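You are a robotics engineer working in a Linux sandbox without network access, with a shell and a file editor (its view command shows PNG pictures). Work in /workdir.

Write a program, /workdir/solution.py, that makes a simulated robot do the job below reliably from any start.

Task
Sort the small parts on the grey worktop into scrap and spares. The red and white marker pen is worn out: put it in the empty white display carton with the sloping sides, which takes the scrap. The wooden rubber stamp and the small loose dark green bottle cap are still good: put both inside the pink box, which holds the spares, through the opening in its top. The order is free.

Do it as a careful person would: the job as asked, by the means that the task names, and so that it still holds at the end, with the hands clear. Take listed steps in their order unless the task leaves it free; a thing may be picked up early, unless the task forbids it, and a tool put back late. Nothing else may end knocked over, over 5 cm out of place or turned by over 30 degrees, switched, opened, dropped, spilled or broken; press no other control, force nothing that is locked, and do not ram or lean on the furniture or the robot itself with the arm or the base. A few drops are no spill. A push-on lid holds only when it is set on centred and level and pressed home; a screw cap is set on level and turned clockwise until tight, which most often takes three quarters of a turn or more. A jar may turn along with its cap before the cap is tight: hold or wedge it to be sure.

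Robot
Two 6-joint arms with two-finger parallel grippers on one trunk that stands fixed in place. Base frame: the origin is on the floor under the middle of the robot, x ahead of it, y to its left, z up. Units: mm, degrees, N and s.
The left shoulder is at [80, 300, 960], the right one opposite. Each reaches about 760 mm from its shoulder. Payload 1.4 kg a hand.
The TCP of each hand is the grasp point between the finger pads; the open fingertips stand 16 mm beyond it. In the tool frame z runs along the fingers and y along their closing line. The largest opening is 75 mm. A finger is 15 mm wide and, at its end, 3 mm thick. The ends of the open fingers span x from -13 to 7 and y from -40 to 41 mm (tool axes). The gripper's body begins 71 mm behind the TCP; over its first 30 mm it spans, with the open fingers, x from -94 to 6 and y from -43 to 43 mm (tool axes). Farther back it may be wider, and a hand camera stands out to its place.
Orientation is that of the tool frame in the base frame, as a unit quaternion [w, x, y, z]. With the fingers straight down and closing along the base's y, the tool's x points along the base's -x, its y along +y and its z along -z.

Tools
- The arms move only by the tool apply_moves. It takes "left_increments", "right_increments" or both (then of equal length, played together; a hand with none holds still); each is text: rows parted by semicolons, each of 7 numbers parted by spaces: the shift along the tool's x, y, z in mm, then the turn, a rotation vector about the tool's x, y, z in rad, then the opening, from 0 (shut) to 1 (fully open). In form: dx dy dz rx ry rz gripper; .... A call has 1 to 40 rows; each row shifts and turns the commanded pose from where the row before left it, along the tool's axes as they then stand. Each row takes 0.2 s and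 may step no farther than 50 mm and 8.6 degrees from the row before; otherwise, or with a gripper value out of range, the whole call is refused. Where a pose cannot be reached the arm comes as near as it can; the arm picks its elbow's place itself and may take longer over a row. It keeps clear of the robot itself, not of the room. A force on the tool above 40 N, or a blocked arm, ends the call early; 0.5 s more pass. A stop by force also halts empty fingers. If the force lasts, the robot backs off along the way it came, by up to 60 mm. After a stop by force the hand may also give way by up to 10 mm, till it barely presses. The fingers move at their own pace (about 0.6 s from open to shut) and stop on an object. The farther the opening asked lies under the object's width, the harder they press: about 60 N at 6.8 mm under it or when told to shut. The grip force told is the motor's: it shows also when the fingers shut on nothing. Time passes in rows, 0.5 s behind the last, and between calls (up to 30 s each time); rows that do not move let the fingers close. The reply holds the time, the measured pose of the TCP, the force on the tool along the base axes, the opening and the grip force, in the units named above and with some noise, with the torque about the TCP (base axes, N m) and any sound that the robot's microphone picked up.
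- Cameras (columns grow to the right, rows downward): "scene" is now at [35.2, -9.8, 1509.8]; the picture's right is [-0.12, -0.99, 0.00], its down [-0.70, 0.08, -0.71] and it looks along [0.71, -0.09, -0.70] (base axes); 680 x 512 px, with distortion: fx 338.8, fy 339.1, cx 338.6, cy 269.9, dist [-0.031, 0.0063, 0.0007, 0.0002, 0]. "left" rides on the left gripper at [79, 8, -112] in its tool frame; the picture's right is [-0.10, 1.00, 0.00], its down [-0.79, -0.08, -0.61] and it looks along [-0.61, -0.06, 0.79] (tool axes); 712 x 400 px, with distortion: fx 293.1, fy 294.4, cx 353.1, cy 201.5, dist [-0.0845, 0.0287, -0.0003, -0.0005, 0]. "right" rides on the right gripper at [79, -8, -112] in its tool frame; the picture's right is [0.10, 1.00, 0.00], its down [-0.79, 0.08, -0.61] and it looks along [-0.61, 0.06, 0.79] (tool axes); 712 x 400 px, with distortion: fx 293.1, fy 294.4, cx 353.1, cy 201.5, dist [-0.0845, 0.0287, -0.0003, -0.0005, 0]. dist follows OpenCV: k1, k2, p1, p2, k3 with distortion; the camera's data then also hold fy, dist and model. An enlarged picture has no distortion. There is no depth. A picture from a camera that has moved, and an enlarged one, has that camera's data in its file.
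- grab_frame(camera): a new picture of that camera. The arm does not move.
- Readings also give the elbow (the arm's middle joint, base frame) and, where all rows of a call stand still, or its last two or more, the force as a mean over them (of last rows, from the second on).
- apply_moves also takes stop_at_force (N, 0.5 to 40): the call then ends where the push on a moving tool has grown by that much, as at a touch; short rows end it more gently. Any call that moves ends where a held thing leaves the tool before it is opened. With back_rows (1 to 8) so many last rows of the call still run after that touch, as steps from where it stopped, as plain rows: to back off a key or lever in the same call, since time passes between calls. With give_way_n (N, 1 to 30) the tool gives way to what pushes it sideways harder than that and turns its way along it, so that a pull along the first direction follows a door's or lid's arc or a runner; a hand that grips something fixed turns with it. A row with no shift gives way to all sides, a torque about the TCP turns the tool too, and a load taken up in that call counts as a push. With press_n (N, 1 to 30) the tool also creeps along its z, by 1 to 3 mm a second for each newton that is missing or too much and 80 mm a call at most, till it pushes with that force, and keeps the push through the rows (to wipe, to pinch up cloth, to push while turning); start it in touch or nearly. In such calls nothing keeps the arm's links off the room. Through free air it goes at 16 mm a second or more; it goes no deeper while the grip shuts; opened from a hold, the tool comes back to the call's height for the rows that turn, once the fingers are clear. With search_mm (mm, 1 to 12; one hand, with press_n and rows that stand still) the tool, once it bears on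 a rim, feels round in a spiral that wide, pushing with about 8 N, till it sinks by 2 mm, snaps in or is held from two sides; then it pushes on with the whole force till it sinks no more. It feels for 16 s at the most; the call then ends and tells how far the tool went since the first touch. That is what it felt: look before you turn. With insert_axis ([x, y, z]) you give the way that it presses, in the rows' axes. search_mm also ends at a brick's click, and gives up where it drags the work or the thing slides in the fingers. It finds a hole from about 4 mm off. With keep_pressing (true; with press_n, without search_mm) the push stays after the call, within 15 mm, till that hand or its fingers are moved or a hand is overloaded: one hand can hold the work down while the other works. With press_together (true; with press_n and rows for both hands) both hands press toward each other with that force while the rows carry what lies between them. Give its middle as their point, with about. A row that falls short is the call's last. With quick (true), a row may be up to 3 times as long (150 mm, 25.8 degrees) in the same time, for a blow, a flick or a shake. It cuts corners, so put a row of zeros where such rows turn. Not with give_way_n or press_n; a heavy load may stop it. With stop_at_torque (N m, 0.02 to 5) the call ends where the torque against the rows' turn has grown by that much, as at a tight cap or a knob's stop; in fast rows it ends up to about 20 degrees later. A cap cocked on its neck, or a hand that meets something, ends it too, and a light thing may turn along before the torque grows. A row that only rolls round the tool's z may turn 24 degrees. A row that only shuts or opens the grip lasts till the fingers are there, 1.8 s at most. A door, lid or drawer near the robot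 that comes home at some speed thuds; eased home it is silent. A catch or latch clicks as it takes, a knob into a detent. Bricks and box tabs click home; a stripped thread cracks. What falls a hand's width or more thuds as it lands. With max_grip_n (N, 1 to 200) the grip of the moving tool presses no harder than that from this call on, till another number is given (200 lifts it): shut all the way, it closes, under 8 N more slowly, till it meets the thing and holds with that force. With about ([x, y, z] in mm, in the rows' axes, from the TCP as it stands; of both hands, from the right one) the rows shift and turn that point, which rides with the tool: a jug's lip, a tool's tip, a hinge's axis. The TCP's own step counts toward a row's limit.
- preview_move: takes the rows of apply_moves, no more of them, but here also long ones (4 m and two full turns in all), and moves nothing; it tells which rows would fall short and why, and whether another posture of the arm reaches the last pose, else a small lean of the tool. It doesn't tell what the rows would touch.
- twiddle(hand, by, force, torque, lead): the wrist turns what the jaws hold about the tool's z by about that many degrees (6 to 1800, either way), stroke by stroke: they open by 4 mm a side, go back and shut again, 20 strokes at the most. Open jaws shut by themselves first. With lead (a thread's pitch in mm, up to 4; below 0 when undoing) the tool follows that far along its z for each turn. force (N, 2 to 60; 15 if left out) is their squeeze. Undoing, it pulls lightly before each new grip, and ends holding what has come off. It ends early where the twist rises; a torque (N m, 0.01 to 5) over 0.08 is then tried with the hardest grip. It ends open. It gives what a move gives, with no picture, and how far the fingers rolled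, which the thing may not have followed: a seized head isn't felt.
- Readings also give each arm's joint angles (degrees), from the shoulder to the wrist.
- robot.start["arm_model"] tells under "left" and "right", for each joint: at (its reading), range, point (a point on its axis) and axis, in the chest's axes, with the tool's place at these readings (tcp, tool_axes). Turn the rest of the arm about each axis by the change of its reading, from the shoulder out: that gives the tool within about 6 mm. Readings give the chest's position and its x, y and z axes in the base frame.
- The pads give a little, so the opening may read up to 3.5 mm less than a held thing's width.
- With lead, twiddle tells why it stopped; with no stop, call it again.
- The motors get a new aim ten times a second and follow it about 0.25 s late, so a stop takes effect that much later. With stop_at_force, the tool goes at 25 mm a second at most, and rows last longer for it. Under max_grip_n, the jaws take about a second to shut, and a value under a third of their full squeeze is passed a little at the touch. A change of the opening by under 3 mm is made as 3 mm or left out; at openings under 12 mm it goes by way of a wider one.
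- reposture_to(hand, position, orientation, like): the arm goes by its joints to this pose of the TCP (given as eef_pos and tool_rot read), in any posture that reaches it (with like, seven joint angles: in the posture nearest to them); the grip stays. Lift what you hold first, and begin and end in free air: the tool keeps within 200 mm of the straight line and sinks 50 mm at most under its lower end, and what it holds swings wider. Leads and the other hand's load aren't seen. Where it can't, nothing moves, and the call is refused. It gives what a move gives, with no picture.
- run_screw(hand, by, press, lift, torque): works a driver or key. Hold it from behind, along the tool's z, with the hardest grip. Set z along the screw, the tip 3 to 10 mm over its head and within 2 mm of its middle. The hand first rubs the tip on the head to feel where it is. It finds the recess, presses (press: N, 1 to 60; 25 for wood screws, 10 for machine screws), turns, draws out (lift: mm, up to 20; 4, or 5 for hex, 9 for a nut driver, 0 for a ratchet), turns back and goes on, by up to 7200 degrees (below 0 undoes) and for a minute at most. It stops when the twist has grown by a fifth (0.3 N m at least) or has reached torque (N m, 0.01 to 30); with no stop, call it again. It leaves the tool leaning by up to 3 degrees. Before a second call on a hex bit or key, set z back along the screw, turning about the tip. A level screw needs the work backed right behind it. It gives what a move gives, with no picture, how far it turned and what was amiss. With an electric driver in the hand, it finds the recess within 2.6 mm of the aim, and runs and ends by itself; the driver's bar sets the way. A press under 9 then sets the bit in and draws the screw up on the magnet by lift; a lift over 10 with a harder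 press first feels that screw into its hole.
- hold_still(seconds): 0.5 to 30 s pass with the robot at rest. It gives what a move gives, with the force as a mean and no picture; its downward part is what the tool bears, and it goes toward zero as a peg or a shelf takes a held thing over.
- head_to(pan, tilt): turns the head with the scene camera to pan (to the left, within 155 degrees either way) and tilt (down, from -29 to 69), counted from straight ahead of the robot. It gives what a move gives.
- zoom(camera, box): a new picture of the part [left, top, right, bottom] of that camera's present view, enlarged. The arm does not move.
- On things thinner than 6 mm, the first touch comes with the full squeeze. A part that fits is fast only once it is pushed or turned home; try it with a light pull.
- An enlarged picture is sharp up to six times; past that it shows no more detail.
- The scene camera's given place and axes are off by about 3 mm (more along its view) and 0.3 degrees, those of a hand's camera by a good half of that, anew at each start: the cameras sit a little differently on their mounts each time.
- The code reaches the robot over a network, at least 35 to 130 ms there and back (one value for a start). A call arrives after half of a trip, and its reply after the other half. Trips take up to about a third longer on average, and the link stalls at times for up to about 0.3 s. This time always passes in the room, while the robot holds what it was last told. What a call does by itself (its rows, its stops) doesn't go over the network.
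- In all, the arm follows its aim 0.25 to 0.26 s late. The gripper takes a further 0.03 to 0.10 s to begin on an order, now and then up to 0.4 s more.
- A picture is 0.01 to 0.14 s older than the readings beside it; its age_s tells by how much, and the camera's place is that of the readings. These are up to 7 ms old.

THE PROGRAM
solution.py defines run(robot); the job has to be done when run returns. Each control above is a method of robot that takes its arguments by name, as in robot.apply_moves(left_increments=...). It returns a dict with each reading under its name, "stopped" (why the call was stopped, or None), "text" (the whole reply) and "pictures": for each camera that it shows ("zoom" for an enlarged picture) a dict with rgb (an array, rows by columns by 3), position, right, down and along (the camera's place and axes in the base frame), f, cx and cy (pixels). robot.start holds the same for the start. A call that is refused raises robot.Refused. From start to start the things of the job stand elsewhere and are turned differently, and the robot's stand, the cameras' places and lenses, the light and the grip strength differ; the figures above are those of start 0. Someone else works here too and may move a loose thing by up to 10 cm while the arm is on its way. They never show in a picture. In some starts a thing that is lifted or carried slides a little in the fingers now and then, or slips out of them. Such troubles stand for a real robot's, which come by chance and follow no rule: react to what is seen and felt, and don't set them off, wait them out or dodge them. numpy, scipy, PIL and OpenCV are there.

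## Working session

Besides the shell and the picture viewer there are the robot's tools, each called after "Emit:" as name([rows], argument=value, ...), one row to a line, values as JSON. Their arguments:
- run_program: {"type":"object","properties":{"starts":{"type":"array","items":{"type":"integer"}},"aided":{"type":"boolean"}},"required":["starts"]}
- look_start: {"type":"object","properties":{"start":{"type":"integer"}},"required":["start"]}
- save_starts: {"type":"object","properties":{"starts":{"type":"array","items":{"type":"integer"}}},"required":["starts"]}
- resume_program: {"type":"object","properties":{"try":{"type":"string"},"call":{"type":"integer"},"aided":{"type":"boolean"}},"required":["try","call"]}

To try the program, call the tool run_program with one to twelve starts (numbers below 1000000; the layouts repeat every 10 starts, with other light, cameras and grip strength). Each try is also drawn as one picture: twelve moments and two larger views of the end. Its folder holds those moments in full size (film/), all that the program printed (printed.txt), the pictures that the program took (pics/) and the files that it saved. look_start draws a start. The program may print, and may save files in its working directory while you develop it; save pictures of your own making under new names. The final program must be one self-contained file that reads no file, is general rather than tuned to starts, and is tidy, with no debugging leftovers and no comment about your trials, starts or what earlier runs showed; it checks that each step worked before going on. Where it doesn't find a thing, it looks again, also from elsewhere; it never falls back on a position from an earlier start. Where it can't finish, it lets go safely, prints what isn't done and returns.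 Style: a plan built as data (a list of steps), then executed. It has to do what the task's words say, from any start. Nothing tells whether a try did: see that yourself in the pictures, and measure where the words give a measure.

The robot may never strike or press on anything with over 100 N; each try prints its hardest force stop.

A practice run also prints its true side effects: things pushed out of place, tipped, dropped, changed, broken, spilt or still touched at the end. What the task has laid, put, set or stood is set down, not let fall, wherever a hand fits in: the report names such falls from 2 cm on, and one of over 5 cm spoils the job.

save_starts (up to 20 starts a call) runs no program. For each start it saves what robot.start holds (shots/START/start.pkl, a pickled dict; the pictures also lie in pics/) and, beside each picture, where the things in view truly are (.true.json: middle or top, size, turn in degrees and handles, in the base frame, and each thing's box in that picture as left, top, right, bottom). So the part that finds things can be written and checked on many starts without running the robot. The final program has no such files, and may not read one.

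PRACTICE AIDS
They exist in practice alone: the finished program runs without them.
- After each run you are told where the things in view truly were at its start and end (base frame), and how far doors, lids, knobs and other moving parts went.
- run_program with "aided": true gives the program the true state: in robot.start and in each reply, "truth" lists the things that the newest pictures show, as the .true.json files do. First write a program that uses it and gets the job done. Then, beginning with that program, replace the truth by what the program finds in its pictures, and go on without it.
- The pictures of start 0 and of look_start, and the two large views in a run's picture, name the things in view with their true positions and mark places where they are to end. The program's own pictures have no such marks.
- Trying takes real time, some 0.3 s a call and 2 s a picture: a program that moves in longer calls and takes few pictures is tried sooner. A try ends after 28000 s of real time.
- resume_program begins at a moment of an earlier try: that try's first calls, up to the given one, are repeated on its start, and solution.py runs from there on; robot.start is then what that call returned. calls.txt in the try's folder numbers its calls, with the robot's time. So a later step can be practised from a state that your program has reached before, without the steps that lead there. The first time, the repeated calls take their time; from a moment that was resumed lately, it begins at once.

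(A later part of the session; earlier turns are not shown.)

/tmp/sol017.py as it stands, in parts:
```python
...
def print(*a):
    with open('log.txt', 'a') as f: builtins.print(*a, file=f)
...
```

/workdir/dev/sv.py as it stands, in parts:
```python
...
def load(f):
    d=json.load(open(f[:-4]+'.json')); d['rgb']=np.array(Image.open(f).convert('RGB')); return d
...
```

Emit:
run_program(starts=[200,201,202,203,204,205,206,207,208,209])

```text
start 200: the program ran to its end; ended at 398 s after 175 calls; force stops 0; side effects: none; picture: runs/019_start200/film.png
truly, at the start (base frame, mm): rubber stamp middle [438.0, 158.0, 909.0], turned -127.0 degrees; pink sweets box middle [608.0, 73.0, 897.0], turned 104.0 degrees; marker pen middle [433.0, -86.0, 879.0], turned -148.0 degrees; display carton middle [616.0, -218.0, 917.0], turned -83.0 degrees; lid middle [450.0, -226.0, 884.0], turned -90.0 degrees; sponge middle [445.0, 605.0, 956.0]; spray bottle middle [530.0, 510.0, 1075.0], turned 10.0 degrees; spray bottle trigger middle [494.0, 504.0, 1165.0], turned to -0.0 degrees (shut 0.0, open 20.0); microfibre cloth middle [611.0, -562.0, 873.0], its own corners [[434.0, -404.0, 873.0], [455.0, -727.0, 874.0], [777.0, -713.0, 873.0], [757.0, -391.0, 875.0]], 100% lying open; cleaning cupboard drawer middle [587.0, -561.0, 740.0], slid to 0.0 (shut 0.0, open 445.0); top side unit drawer middle [587.0, -10.0, 744.0], slid to 0.0 (shut 0.0, open 445.0)
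truly, at the end (base frame, mm): rubber stamp middle [615.0, 99.0, 913.0], turned -155.0 degrees; pink sweets box middle [607.0, 73.0, 897.0], turned 104.0 degrees; marker pen middle [613.0, -219.0, 882.0], turned -174.0 degrees; display carton middle [616.0, -218.0, 917.0], turned -83.0 degrees; lid middle [565.0, 74.0, 886.0], turned -69.0 degrees; sponge middle [445.0, 605.0, 956.0]; spray bottle trigger middle [494.0, 504.0, 1165.0], turned to -0.0 degrees (shut 0.0, open 20.0); spray bottle middle [530.0, 510.0, 1075.0], turned 10.0 degrees
truly, parts that move: spray bottle trigger turns from 0 (shut) to 20 (open) degrees: -0 at the start, -0 to -0 on the way, -0 at the end; cleaning cupboard drawer slides from 0 (shut) to 445 (open) mm: 0 at the start, 0 to 0 on the way, 0 at the end; top side unit drawer slides from 0 (shut) to 445 (open) mm: 0 at the start, 0 to 0 on the way, 0 at the end; barcode scanner trigger turns from 0 (shut) to 12 (open) degrees: -0 at the start, -0 to -0 on the way, -0 at the end; second side unit drawer slides from 0 (shut) to 445 (open) mm: 0 at the start, 0 to 0 on the way, 0 at the end

start 201: the program ran to its end; ended at 452 s after 183 calls; force stops 0; side effects: none; picture: runs/019_start201/film.png
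truly, at the start (base frame, mm): rubber stamp middle [549.0, 198.0, 909.0], turned 76.0 degrees; pink sweets box middle [653.0, 51.0, 897.0], turned -93.0 degrees; marker pen middle [466.0, -153.0, 879.0], turned 23.0 degrees; display carton middle [642.0, -214.0, 917.0], turned 29.0 degrees; lid middle [500.0, -239.0, 884.0], turned -90.0 degrees; spray bottle middle [580.0, 510.0, 1075.0], turned 10.0 degrees; microfibre cloth middle [661.0, -562.0, 873.0], its own corners [[484.0, -404.0, 873.0], [505.0, -727.0, 874.0], [827.0, -713.0, 873.0], [807.0, -391.0, 875.0]], 100% lying open; spray bottle trigger middle [544.0, 504.0, 1165.0], turned to -0.0 degrees (shut 0.0, open 20.0); cleaning cupboard drawer middle [637.0, -561.0, 740.0], slid to 0.0 (shut 0.0, open 445.0); top side unit drawer middle [637.0, -10.0, 744.0], slid to 0.0 (shut 0.0, open 445.0); shampoo bottle middle [730.0, 493.0, 1030.0], turned 58.0 degrees; ink pad middle [850.0, -219.0, 878.0], turned -90.0 degrees; barcode scanner trigger middle [797.0, 125.0, 995.0], turned to -0.0 degrees (shut 0.0, open 12.0)
truly, at the end (base frame, mm): rubber stamp middle [670.0, 31.0, 913.0], turned 9.0 degrees; pink sweets box middle [653.0, 51.0, 897.0], turned -93.0 degrees; marker pen middle [650.0, -227.0, 882.0], turned -25.0 degrees; display carton middle [642.0, -214.0, 917.0], turned 29.0 degrees; lid middle [623.0, 41.0, 888.0], turned -89.0 degrees; sponge middle [495.0, 605.0, 956.0]; spray bottle trigger middle [544.0, 504.0, 1165.0], turned to -0.0 degrees (shut 0.0, open 20.0); spray bottle middle [580.0, 510.0, 1075.0], turned 10.0 degrees
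truly, parts that move: spray bottle trigger turns from 0 (shut) to 20 (open) degrees: -0 at the start, -0 to -0 on the way, -0 at the end; cleaning cupboard drawer slides from 0 (shut) to 445 (open) mm: 0 at the start, 0 to 0 on the way, 0 at the end; top side unit drawer slides from 0 (shut) to 445 (open) mm: 0 at the start, 0 to 0 on the way, 0 at the end; barcode scanner trigger turns from 0 (shut) to 12 (open) degrees: -0 at the start, -0 to -0 on the way, -0 at the end; second side unit drawer slides from 0 (shut) to 445 (open) mm: 0 at the start, 0 to 0 on the way, 0 at the end; third side unit drawer slides from 0 (shut) to 445 (open) mm: 0 at the start, 0 to 0 on the way, 0 at the end

start 202: the program ran to its end; ended at 431 s after 185 calls; force stops 0; side effects: none; picture: runs/019_start202/film.png
truly, at the start (base frame, mm): rubber stamp middle [516.0, 201.0, 909.0], turned -93.0 degrees; pink sweets box middle [627.0, 32.0, 897.0], turned -93.0 degrees; marker pen middle [461.0, -3.0, 879.0], turned 1.0 degrees; display carton middle [580.0, -184.0, 917.0], turned -175.0 degrees; lid middle [450.0, -242.0, 884.0], turned -90.0 degrees; sponge middle [445.0, 605.0, 956.0]; spray bottle middle [530.0, 510.0, 1075.0], turned 10.0 degrees; spray bottle trigger middle [494.0, 504.0, 1165.0], turned to -0.0 degrees (shut 0.0, open 20.0); microfibre cloth middle [611.0, -562.0, 873.0], its own corners [[434.0, -404.0, 873.0], [455.0, -727.0, 874.0], [777.0, -713.0, 873.0], [757.0, -391.0, 875.0]], 100% lying open; cleaning cupboard drawer middle [587.0, -561.0, 740.0], slid to 0.0 (shut 0.0, open 445.0); top side unit drawer middle [587.0, -10.0, 744.0], slid to 0.0 (shut 0.0, open 445.0)
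truly, at the end (base frame, mm): rubber stamp middle [641.0, 10.0, 913.0], turned -172.0 degrees; pink sweets box middle [626.0, 33.0, 897.0], turned -93.0 degrees; marker pen middle [586.0, -174.0, 882.0], turned -60.0 degrees; display carton middle [580.0, -184.0, 917.0], turned -175.0 degrees; lid middle [584.0, 21.0, 886.0], turned -90.0 degrees; sponge middle [445.0, 605.0, 956.0]; spray bottle trigger middle [494.0, 504.0, 1165.0], turned to -0.0 degrees (shut 0.0, open 20.0); spray bottle middle [530.0, 510.0, 1075.0], turned 10.0 degrees; microfibre cloth middle [611.0, -562.0, 873.0], its own corners [[434.0, -404.0, 873.0], [455.0, -727.0, 874.0], [777.0, -713.0, 873.0], [757.0, -391.0, 875.0]], 100% lying open
truly, parts that move: spray bottle trigger turns from 0 (shut) to 20 (open) degrees: -0 at the start, -0 to -0 on the way, -0 at the end; cleaning cupboard drawer slides from 0 (shut) to 445 (open) mm: 0 at the start, 0 to 0 on the way, 0 at the end; top side unit drawer slides from 0 (shut) to 445 (open) mm: 0 at the start, 0 to 0 on the way, 0 at the end; barcode scanner trigger turns from 0 (shut) to 12 (open) degrees: -0 at the start, -0 to -0 on the way, -0 at the end; second side unit drawer slides from 0 (shut) to 445 (open) mm: 0 at the start, 0 to 0 on the way, 0 at the end; third side unit drawer slides from 0 (shut) to 445 (open) mm: 0 at the start, 0 to 0 on the way, 0 at the end

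start 203: the program ran to its end; ended at 523 s after 234 calls; force stops 0; side effects: none; picture: runs/019_start203/film.png
truly, at the start (base frame, mm): rubber stamp middle [548.0, 110.0, 909.0], turned -16.0 degrees; pink sweets box middle [690.0, 43.0, 897.0], turned 93.0 degrees; marker pen middle [516.0, -170.0, 879.0], turned 43.0 degrees; display carton middle [656.0, -279.0, 917.0], turned -4.0 degrees; lid middle [500.0, -310.0, 884.0], turned -90.0 degrees; spray bottle middle [580.0, 460.0, 1075.0], turned 10.0 degrees; spray bottle trigger middle [544.0, 454.0, 1165.0], turned to -0.0 degrees (shut 0.0, open 20.0); top side unit drawer middle [637.0, -60.0, 744.0], slid to 0.0 (shut 0.0, open 445.0); microfibre cloth middle [661.0, -612.0, 873.0], its own corners [[484.0, -454.0, 873.0], [505.0, -777.0, 874.0], [827.0, -763.0, 873.0], [807.0, -441.0, 875.0]], 100% lying open; cleaning cupboard drawer middle [637.0, -611.0, 740.0], slid to 0.0 (shut 0.0, open 445.0); shampoo bottle middle [759.0, 480.0, 1030.0], turned -161.0 degrees; ink pad middle [850.0, -290.0, 878.0], turned -90.0 degrees; second side unit drawer middle [637.0, -60.0, 609.0], slid to 0.0 (shut 0.0, open 445.0)
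truly, at the end (base frame, mm): rubber stamp middle [696.0, 68.0, 913.0], turned -9.0 degrees; pink sweets box middle [688.0, 44.0, 897.0], turned 93.0 degrees; marker pen middle [666.0, -300.0, 881.0], turned -60.0 degrees; display carton middle [657.0, -279.0, 917.0], turned -4.0 degrees; lid middle [649.0, 50.0, 886.0], turned -60.0 degrees; sponge middle [495.0, 555.0, 956.0]; spray bottle trigger middle [544.0, 454.0, 1165.0], turned to -0.0 degrees (shut 0.0, open 20.0); spray bottle middle [580.0, 460.0, 1075.0], turned 10.0 degrees
truly, parts that move: spray bottle trigger turns from 0 (shut) to 20 (open) degrees: -0 at the start, -0 to -0 on the way, -0 at the end; top side unit drawer slides from 0 (shut) to 445 (open) mm: 0 at the start, 0 to 0 on the way, 0 at the end; cleaning cupboard drawer slides from 0 (shut) to 445 (open) mm: 0 at the start, 0 to 0 on the way, 0 at the end; second side unit drawer slides from 0 (shut) to 445 (open) mm: 0 at the start, 0 to 0 on the way, 0 at the end; barcode scanner trigger turns from 0 (shut) to 12 (open) degrees: -0 at the start, -0 to -0 on the way, -0 at the end; third side unit drawer slides from 0 (shut) to 445 (open) mm: 0 at the start, 0 to 0 on the way, 0 at the end

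start 204: the program ran to its end; ended at 416 s after 186 calls; force stops 0; side effects: none; picture: runs/019_start204/film.png
truly, at the start (base frame, mm): rubber stamp middle [444.0, -61.0, 909.0], turned 166.0 degrees; pink sweets box middle [577.0, 36.0, 897.0], turned 167.0 degrees; marker pen middle [473.0, -193.0, 879.0], turned -12.0 degrees; display carton middle [655.0, -176.0, 917.0], turned 158.0 degrees; lid middle [500.0, -273.0, 884.0], turned -90.0 degrees; spray bottle middle [580.0, 510.0, 1075.0], turned 10.0 degrees; microfibre cloth middle [661.0, -562.0, 873.0], its own corners [[484.0, -404.0, 873.0], [505.0, -727.0, 874.0], [827.0, -713.0, 873.0], [807.0, -391.0, 875.0]], 100% lying open; cleaning cupboard drawer middle [637.0, -561.0, 740.0], slid to 0.0 (shut 0.0, open 445.0); shampoo bottle middle [692.0, 533.0, 1030.0], turned -14.0 degrees; top side unit drawer middle [637.0, -10.0, 744.0], slid to 0.0 (shut 0.0, open 445.0); ink pad middle [850.0, -253.0, 878.0], turned -90.0 degrees
truly, at the end (base frame, mm): rubber stamp middle [562.0, 55.0, 913.0], turned -114.0 degrees; pink sweets box middle [577.0, 36.0, 897.0], turned 167.0 degrees; marker pen middle [662.0, -164.0, 882.0], turned 32.0 degrees; display carton middle [655.0, -176.0, 917.0], turned 158.0 degrees; lid middle [554.0, 0.0, 886.0], turned 166.0 degrees; sponge middle [495.0, 605.0, 956.0]; spray bottle trigger middle [544.0, 504.0, 1165.0], turned to -0.0 degrees (shut 0.0, open 20.0); spray bottle middle [580.0, 510.0, 1075.0], turned 10.0 degrees
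truly, parts that move: cleaning cupboard drawer slides from 0 (shut) to 445 (open) mm: 0 at the start, 0 to 0 on the way, 0 at the end; top side unit drawer slides from 0 (shut) to 445 (open) mm: 0 at the start, 0 to 0 on the way, 0 at the end; spray bottle trigger turns from 0 (shut) to 20 (open) degrees: -0 at the start, -0 to -0 on the way, -0 at the end; barcode scanner trigger turns from 0 (shut) to 12 (open) degrees: -0 at the start, -0 to -0 on the way, -0 at the end; second side unit drawer slides from 0 (shut) to 445 (open) mm: 0 at the start, 0 to 0 on the way, 0 at the end; third side unit drawer slides from 0 (shut) to 445 (open) mm: 0 at the start, 0 to 0 on the way, 0 at the end

start 205: the program ran to its end; ended at 437 s after 184 calls; force stops 0; side effects: none; picture: runs/019_start205/film.png
truly, at the start (base frame, mm): rubber stamp middle [527.0, 287.0, 909.0], turned -82.0 degrees; pink sweets box middle [655.0, 232.0, 897.0], turned -12.0 degrees; marker pen middle [451.0, 39.0, 879.0], turned 119.0 degrees; display carton middle [653.0, 38.0, 917.0], turned -72.0 degrees; lid middle [500.0, -70.0, 884.0], turned -90.0 degrees; sponge middle [495.0, 655.0, 956.0]; microfibre cloth middle [661.0, -512.0, 873.0], its own corners [[484.0, -354.0, 873.0], [505.0, -677.0, 874.0], [827.0, -663.0, 873.0], [807.0, -341.0, 875.0]], 100% lying open; cleaning cupboard drawer middle [637.0, -511.0, 740.0], slid to 0.0 (shut 0.0, open 445.0); spray bottle middle [580.0, 560.0, 1075.0], turned 10.0 degrees; spray bottle trigger middle [544.0, 554.0, 1165.0], turned to -0.0 degrees (shut 0.0, open 20.0); top side unit drawer middle [637.0, 40.0, 744.0], slid to 0.0 (shut 0.0, open 445.0)
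truly, at the end (base frame, mm): rubber stamp middle [675.0, 246.0, 913.0], turned -102.0 degrees; pink sweets box middle [654.0, 232.0, 897.0], turned -12.0 degrees; marker pen middle [652.0, 38.0, 881.0], turned -143.0 degrees; display carton middle [655.0, 37.0, 917.0], turned -72.0 degrees; lid middle [675.0, 201.0, 888.0], turned -65.0 degrees; sponge middle [495.0, 655.0, 956.0]; spray bottle trigger middle [544.0, 554.0, 1165.0], turned to -0.0 degrees (shut 0.0, open 20.0); spray bottle middle [580.0, 560.0, 1075.0], turned 10.0 degrees
truly, parts that move: cleaning cupboard drawer slides from 0 (shut) to 445 (open) mm: 0 at the start, 0 to 0 on the way, 0 at the end; spray bottle trigger turns from 0 (shut) to 20 (open) degrees: -0 at the start, -0 to -0 on the way, -0 at the end; top side unit drawer slides from 0 (shut) to 445 (open) mm: 0 at the start, 0 to 0 on the way, 0 at the end; barcode scanner trigger turns from 0 (shut) to 12 (open) degrees: -0 at the start, -0 to -0 on the way, -0 at the end; second side unit drawer slides from 0 (shut) to 445 (open) mm: 0 at the start, 0 to 0 on the way, 0 at the end; third side unit drawer slides from 0 (shut) to 445 (open) mm: 0 at the start, 0 to 0 on the way, 0 at the end

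start 206: the program ran to its end; ended at 435 s after 189 calls; force stops 0; side effects: none; picture: runs/019_start206/film.png
truly, at the start (base frame, mm): rubber stamp middle [453.0, 268.0, 909.0], turned -70.0 degrees; pink sweets box middle [605.0, 269.0, 897.0], turned 105.0 degrees; marker pen middle [541.0, 59.0, 879.0], turned -75.0 degrees; display carton middle [660.0, 13.0, 917.0], turned 0.0 degrees; lid middle [500.0, -67.0, 884.0], turned -90.0 degrees; microfibre cloth middle [661.0, -512.0, 873.0], its own corners [[484.0, -354.0, 873.0], [505.0, -677.0, 874.0], [827.0, -663.0, 873.0], [807.0, -341.0, 875.0]], 100% lying open; cleaning cupboard drawer middle [637.0, -511.0, 740.0], slid to 0.0 (shut 0.0, open 445.0); spray bottle middle [580.0, 560.0, 1075.0], turned 10.0 degrees; sponge middle [495.0, 655.0, 956.0]; top side unit drawer middle [637.0, 40.0, 744.0], slid to 0.0 (shut 0.0, open 445.0); spray bottle trigger middle [544.0, 554.0, 1165.0], turned to -0.0 degrees (shut 0.0, open 20.0)
truly, at the end (base frame, mm): rubber stamp middle [609.0, 295.0, 913.0], turned -156.0 degrees; pink sweets box middle [602.0, 269.0, 897.0], turned 104.0 degrees; marker pen middle [670.0, -13.0, 882.0], turned -53.0 degrees; display carton middle [660.0, 13.0, 917.0], turned 0.0 degrees; lid middle [558.0, 269.0, 886.0], turned -76.0 degrees; sponge middle [495.0, 655.0, 956.0]; spray bottle trigger middle [544.0, 554.0, 1165.0], turned to -0.0 degrees (shut 0.0, open 20.0); spray bottle middle [580.0, 560.0, 1075.0], turned 10.0 degrees
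truly, parts that move: cleaning cupboard drawer slides from 0 (shut) to 445 (open) mm: 0 at the start, 0 to 0 on the way, 0 at the end; top side unit drawer slides from 0 (shut) to 445 (open) mm: 0 at the start, 0 to 0 on the way, 0 at the end; spray bottle trigger turns from 0 (shut) to 20 (open) degrees: -0 at the start, -0 to -0 on the way, -0 at the end; barcode scanner trigger turns from 0 (shut) to 12 (open) degrees: -0 at the start, -0 to -0 on the way, -0 at the end; second side unit drawer slides from 0 (shut) to 445 (open) mm: 0 at the start, 0 to 0 on the way, 0 at the end; third side unit drawer slides from 0 (shut) to 445 (open) mm: 0 at the start, 0 to 0 on the way, 0 at the end

start 207: the program ran to its end; ended at 589 s after 237 calls; force stops 0; side effects: none; picture: runs/019_start207/film.png
truly, at the start (base frame, mm): rubber stamp middle [511.0, 265.0, 909.0], turned -63.0 degrees; pink sweets box middle [581.0, 102.0, 897.0], turned 126.0 degrees; marker pen middle [451.0, 171.0, 879.0], turned 98.0 degrees; display carton middle [645.0, -123.0, 917.0], turned 75.0 degrees; lid middle [500.0, -126.0, 884.0], turned -90.0 degrees; sponge middle [495.0, 605.0, 956.0]; spray bottle middle [580.0, 510.0, 1075.0], turned 10.0 degrees; spray bottle trigger middle [544.0, 504.0, 1165.0], turned to -0.0 degrees (shut 0.0, open 20.0); microfibre cloth middle [661.0, -562.0, 873.0], its own corners [[484.0, -404.0, 873.0], [505.0, -727.0, 874.0], [827.0, -713.0, 873.0], [807.0, -391.0, 875.0]], 100% lying open; cleaning cupboard drawer middle [637.0, -561.0, 740.0], slid to 0.0 (shut 0.0, open 445.0); top side unit drawer middle [637.0, -10.0, 744.0], slid to 0.0 (shut 0.0, open 445.0)
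truly, at the end (base frame, mm): rubber stamp middle [586.0, 131.0, 913.0], turned -137.0 degrees; pink sweets box middle [581.0, 102.0, 897.0], turned 126.0 degrees; marker pen middle [642.0, -111.0, 882.0], turned 160.0 degrees; display carton middle [645.0, -123.0, 917.0], turned 75.0 degrees; lid middle [547.0, 105.0, 888.0], turned -107.0 degrees; sponge middle [495.0, 605.0, 956.0]; spray bottle trigger middle [544.0, 504.0, 1165.0], turned to -0.0 degrees (shut 0.0, open 20.0); spray bottle middle [580.0, 510.0, 1075.0], turned 10.0 degrees
truly, parts that move: spray bottle trigger turns from 0 (shut) to 20 (open) degrees: -0 at the start, -0 to -0 on the way, -0 at the end; cleaning cupboard drawer slides from 0 (shut) to 445 (open) mm: 0 at the start, 0 to 0 on the way, 0 at the end; top side unit drawer slides from 0 (shut) to 445 (open) mm: 0 at the start, 0 to 0 on the way, 0 at the end; barcode scanner trigger turns from 0 (shut) to 12 (open) degrees: -0 at the start, -0 to -0 on the way, -0 at the end; second side unit drawer slides from 0 (shut) to 445 (open) mm: 0 at the start, 0 to 0 on the way, 0 at the end; third side unit drawer slides from 0 (shut) to 445 (open) mm: 0 at the start, 0 to 0 on the way, 0 at the end

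start 208: the program ran to its end; ended at 404 s after 183 calls; force stops 0; side effects: none; picture: runs/019_start208/film.png
truly, at the start (base frame, mm): rubber stamp middle [449.0, 132.0, 909.0], turned -104.0 degrees; pink sweets box middle [585.0, 85.0, 897.0], turned 36.0 degrees; marker pen middle [457.0, -25.0, 879.0], turned -95.0 degrees; display carton middle [599.0, -169.0, 917.0], turned -4.0 degrees; lid middle [450.0, -228.0, 884.0], turned -90.0 degrees; spray bottle middle [530.0, 560.0, 1075.0], turned 10.0 degrees; top side unit drawer middle [587.0, 40.0, 744.0], slid to 0.0 (shut 0.0, open 445.0); microfibre cloth middle [611.0, -512.0, 873.0], its own corners [[434.0, -354.0, 873.0], [455.0, -677.0, 874.0], [777.0, -663.0, 873.0], [757.0, -341.0, 875.0]], 100% lying open; cleaning cupboard drawer middle [587.0, -511.0, 740.0], slid to 0.0 (shut 0.0, open 445.0); barcode scanner trigger middle [747.0, 136.0, 995.0], turned to -0.0 degrees (shut 0.0, open 12.0); shampoo bottle middle [696.0, 549.0, 1030.0], turned -91.0 degrees; barcode scanner middle [780.0, 142.0, 966.0], turned -80.0 degrees; second side unit drawer middle [587.0, 40.0, 609.0], slid to 0.0 (shut 0.0, open 445.0)
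truly, at the end (base frame, mm): rubber stamp middle [608.0, 84.0, 913.0], turned -63.0 degrees; pink sweets box middle [585.0, 85.0, 897.0], turned 36.0 degrees; marker pen middle [620.0, -171.0, 882.0], turned -100.0 degrees; display carton middle [599.0, -169.0, 917.0], turned -4.0 degrees; lid middle [581.0, 128.0, 888.0], turned -83.0 degrees; spray bottle trigger middle [494.0, 554.0, 1165.0], turned to -0.0 degrees (shut 0.0, open 20.0); spray bottle middle [530.0, 560.0, 1075.0], turned 10.0 degrees; sponge middle [445.0, 655.0, 956.0]; microfibre cloth middle [611.0, -512.0, 873.0], its own corners [[434.0, -354.0, 873.0], [455.0, -677.0, 874.0], [777.0, -663.0, 873.0], [757.0, -341.0, 875.0]], 100% lying open
truly, parts that move: top side unit drawer slides from 0 (shut) to 445 (open) mm: 0 at the start, 0 to 0 on the way, 0 at the end; cleaning cupboard drawer slides from 0 (shut) to 445 (open) mm: 0 at the start, 0 to 0 on the way, 0 at the end; barcode scanner trigger turns from 0 (shut) to 12 (open) degrees: -0 at the start, -0 to -0 on the way, -0 at the end; second side unit drawer slides from 0 (shut) to 445 (open) mm: 0 at the start, 0 to 0 on the way, 0 at the end; spray bottle trigger turns from 0 (shut) to 20 (open) degrees: -0 at the start, -0 to -0 on the way, -0 at the end; third side unit drawer slides from 0 (shut) to 445 (open) mm: 0 at the start, 0 to 0 on the way, 0 at the end

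start 209: the program ran to its end; ended at 465 s after 186 calls; force stops 0; side effects: none; picture: runs/019_start209/film.png
truly, at the start (base frame, mm): rubber stamp middle [406.0, 147.0, 909.0], turned 153.0 degrees; pink sweets box middle [589.0, 156.0, 897.0], turned -32.0 degrees; marker pen middle [482.0, -30.0, 879.0], turned 87.0 degrees; display carton middle [608.0, -202.0, 917.0], turned 69.0 degrees; lid middle [450.0, -223.0, 884.0], turned -90.0 degrees; sponge middle [445.0, 605.0, 956.0]; spray bottle middle [530.0, 510.0, 1075.0], turned 10.0 degrees; spray bottle trigger middle [494.0, 504.0, 1165.0], turned to -0.0 degrees (shut 0.0, open 20.0); microfibre cloth middle [611.0, -562.0, 873.0], its own corners [[434.0, -404.0, 873.0], [455.0, -727.0, 874.0], [777.0, -713.0, 873.0], [757.0, -391.0, 875.0]], 100% lying open; cleaning cupboard drawer middle [587.0, -561.0, 740.0], slid to 0.0 (shut 0.0, open 445.0); top side unit drawer middle [587.0, -10.0, 744.0], slid to 0.0 (shut 0.0, open 445.0); shampoo bottle middle [697.0, 480.0, 1030.0], turned -100.0 degrees
truly, at the end (base frame, mm): rubber stamp middle [592.0, 127.0, 913.0], turned -121.0 degrees; pink sweets box middle [589.0, 156.0, 897.0], turned -32.0 degrees; marker pen middle [609.0, -179.0, 882.0], turned -14.0 degrees; display carton middle [608.0, -202.0, 917.0], turned 69.0 degrees; lid middle [623.0, 174.0, 888.0], turned -66.0 degrees; sponge middle [445.0, 605.0, 956.0]; spray bottle trigger middle [494.0, 504.0, 1165.0], turned to -0.0 degrees (shut 0.0, open 20.0); spray bottle middle [530.0, 510.0, 1075.0], turned 10.0 degrees
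truly, parts that move: spray bottle trigger turns from 0 (shut) to 20 (open) degrees: -0 at the start, -0 to -0 on the way, -0 at the end; cleaning cupboard drawer slides from 0 (shut) to 445 (open) mm: 0 at the start, 0 to 0 on the way, 0 at the end; top side unit drawer slides from 0 (shut) to 445 (open) mm: 0 at the start, 0 to 0 on the way, 0 at the end; barcode scanner trigger turns from 0 (shut) to 12 (open) degrees: -0 at the start, -0 to -0 on the way, -0 at the end; second side unit drawer slides from 0 (shut) to 445 (open) mm: 0 at the start, 0 to 0 on the way, 0 at the end; third side unit drawer slides from 0 (shut) to 445 (open) mm: 0 at the start, 0 to 0 on the way, 0 at the end
```

```bash
cd /workdir && md5sum solution.py runs/019_start200/solution.py && for s in 0 1 2 3 4 5 6 7 8 9; do echo "20$s: $(cat runs/019_start20$s/printed.txt | tr '\n' '|')"; done; python3 - <<'E'
import numpy as np,glob,json,cv2
D={200:((615,99),(607,73,104),(613,-219,-174),(616,-218,-83),(565,74)),
201:((670,31),(653,51,-93),(650,-227,-25),(642,-214,29),(623,41)),
202:((641,10),(626,33,-93),(586,-174,-60),(580,-184,-175),(584,21)),
203:((696,68),(688,44,93),(666,-300,-60),(657,-279,-4),(649,50)),
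204:((562,55),(577,36,167),(662,-164,32),(655,-176,158),(554,0)),
205:((675,246),(654,232,-12),(652,38,-143),(655,37,-72),(675,201)),
206:((609,295),(602,269,104),(670,-13,-53),(660,13,0),(558,269)),
207:((586,131),(581,102,126),(642,-111,160),(645,-123,75),(547,105)),
208:((608,84),(585,85,36),(620,-171,-100),(599,-169,-4),(581,128)),
209:((592,127),(589,156,-32),(609,-179,-14),(608,-202,69),(623,174))}
def loc(p,c):
    a=np.radians(c[2]); d=np.subtract(p[:2],c[:2]); return np.array([d[0]*np.cos(a)+d[1]*np.sin(a),-d[0]*np.sin(a)+d[1]*np.cos(a)]).round()
print('box inside +-72 x +-59, carton inside +-58 x +-88')
ims=[]
for s,(st,b,p,c,cap) in D.items():
    u=67.5*np.array([np.cos(np.radians(p[2])),np.sin(np.radians(p[2]))])
    print(s,'stamp',loc(st,b),'cap',loc(cap,b),'pen ends',loc(p[:2]+u,c),loc(p[:2]-u,c))
    f=[f for f in sorted(glob.glob(f'runs/019_start{s}/pics/*_zoom.png')) if json.load(open(f[:-4]+'.json'))['f']<700][-1]
    im=cv2.imread(f)[100:380,60:620]; im=(255*(im/255.)**0.65).astype('uint8'); cv2.putText(im,str(s),(5,22),0,0.8,(0,255,255),2); ims.append(im)
cv2.imwrite('pics/v.png',np.vstack([np.hstack(ims[i:i+2]) for i in range(0,10,2)]))
E
```

```text
fcd2229ed0de2c5e2bacc701b3eb9d43  solution.py
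fcd2229ed0de2c5e2bacc701b3eb9d43  runs/019_start200/solution.py
200: 
201: 
202: 
203: 
204: 
205: 
206: 
207: 
208: 
209: 
box inside +-72 x +-59, carton inside +-58 x +-88
200 stamp [ 23. -14.] cap [11. 41.] pen ends [ -1. -71.] [ 2. 64.]
201 stamp [19. 18.] cap [ 12. -29.] pen ends [ 40. -70.] [-39.  39.]
202 stamp [22. 16.] cap [ 14. -41.] pen ends [-35.  52.] [ 22. -71.]
203 stamp [24. -9.] cap [ 8. 39.] pen ends [ 48. -76.] [-27.  36.]
204 stamp [ 19. -15.] cap [14. 40.] pen ends [-42. -68.] [38. 41.]
205 stamp [18. 18.] cap [ 27. -26.] pen ends [ 20. -66.] [-24.  61.]
206 stamp [ 24. -13.] cap [11. 43.] pen ends [ 51. -80.] [-31.  28.]
207 stamp [ 21. -21.] cap [22. 26.] pen ends [17. 73.] [  5. -61.]
208 stamp [ 18. -14.] cap [22. 37.] pen ends [ 14. -68.] [28. 67.]
209 stamp [ 18. -23.] cap [19. 33.] pen ends [ 30. -60.] [14. 74.]
```

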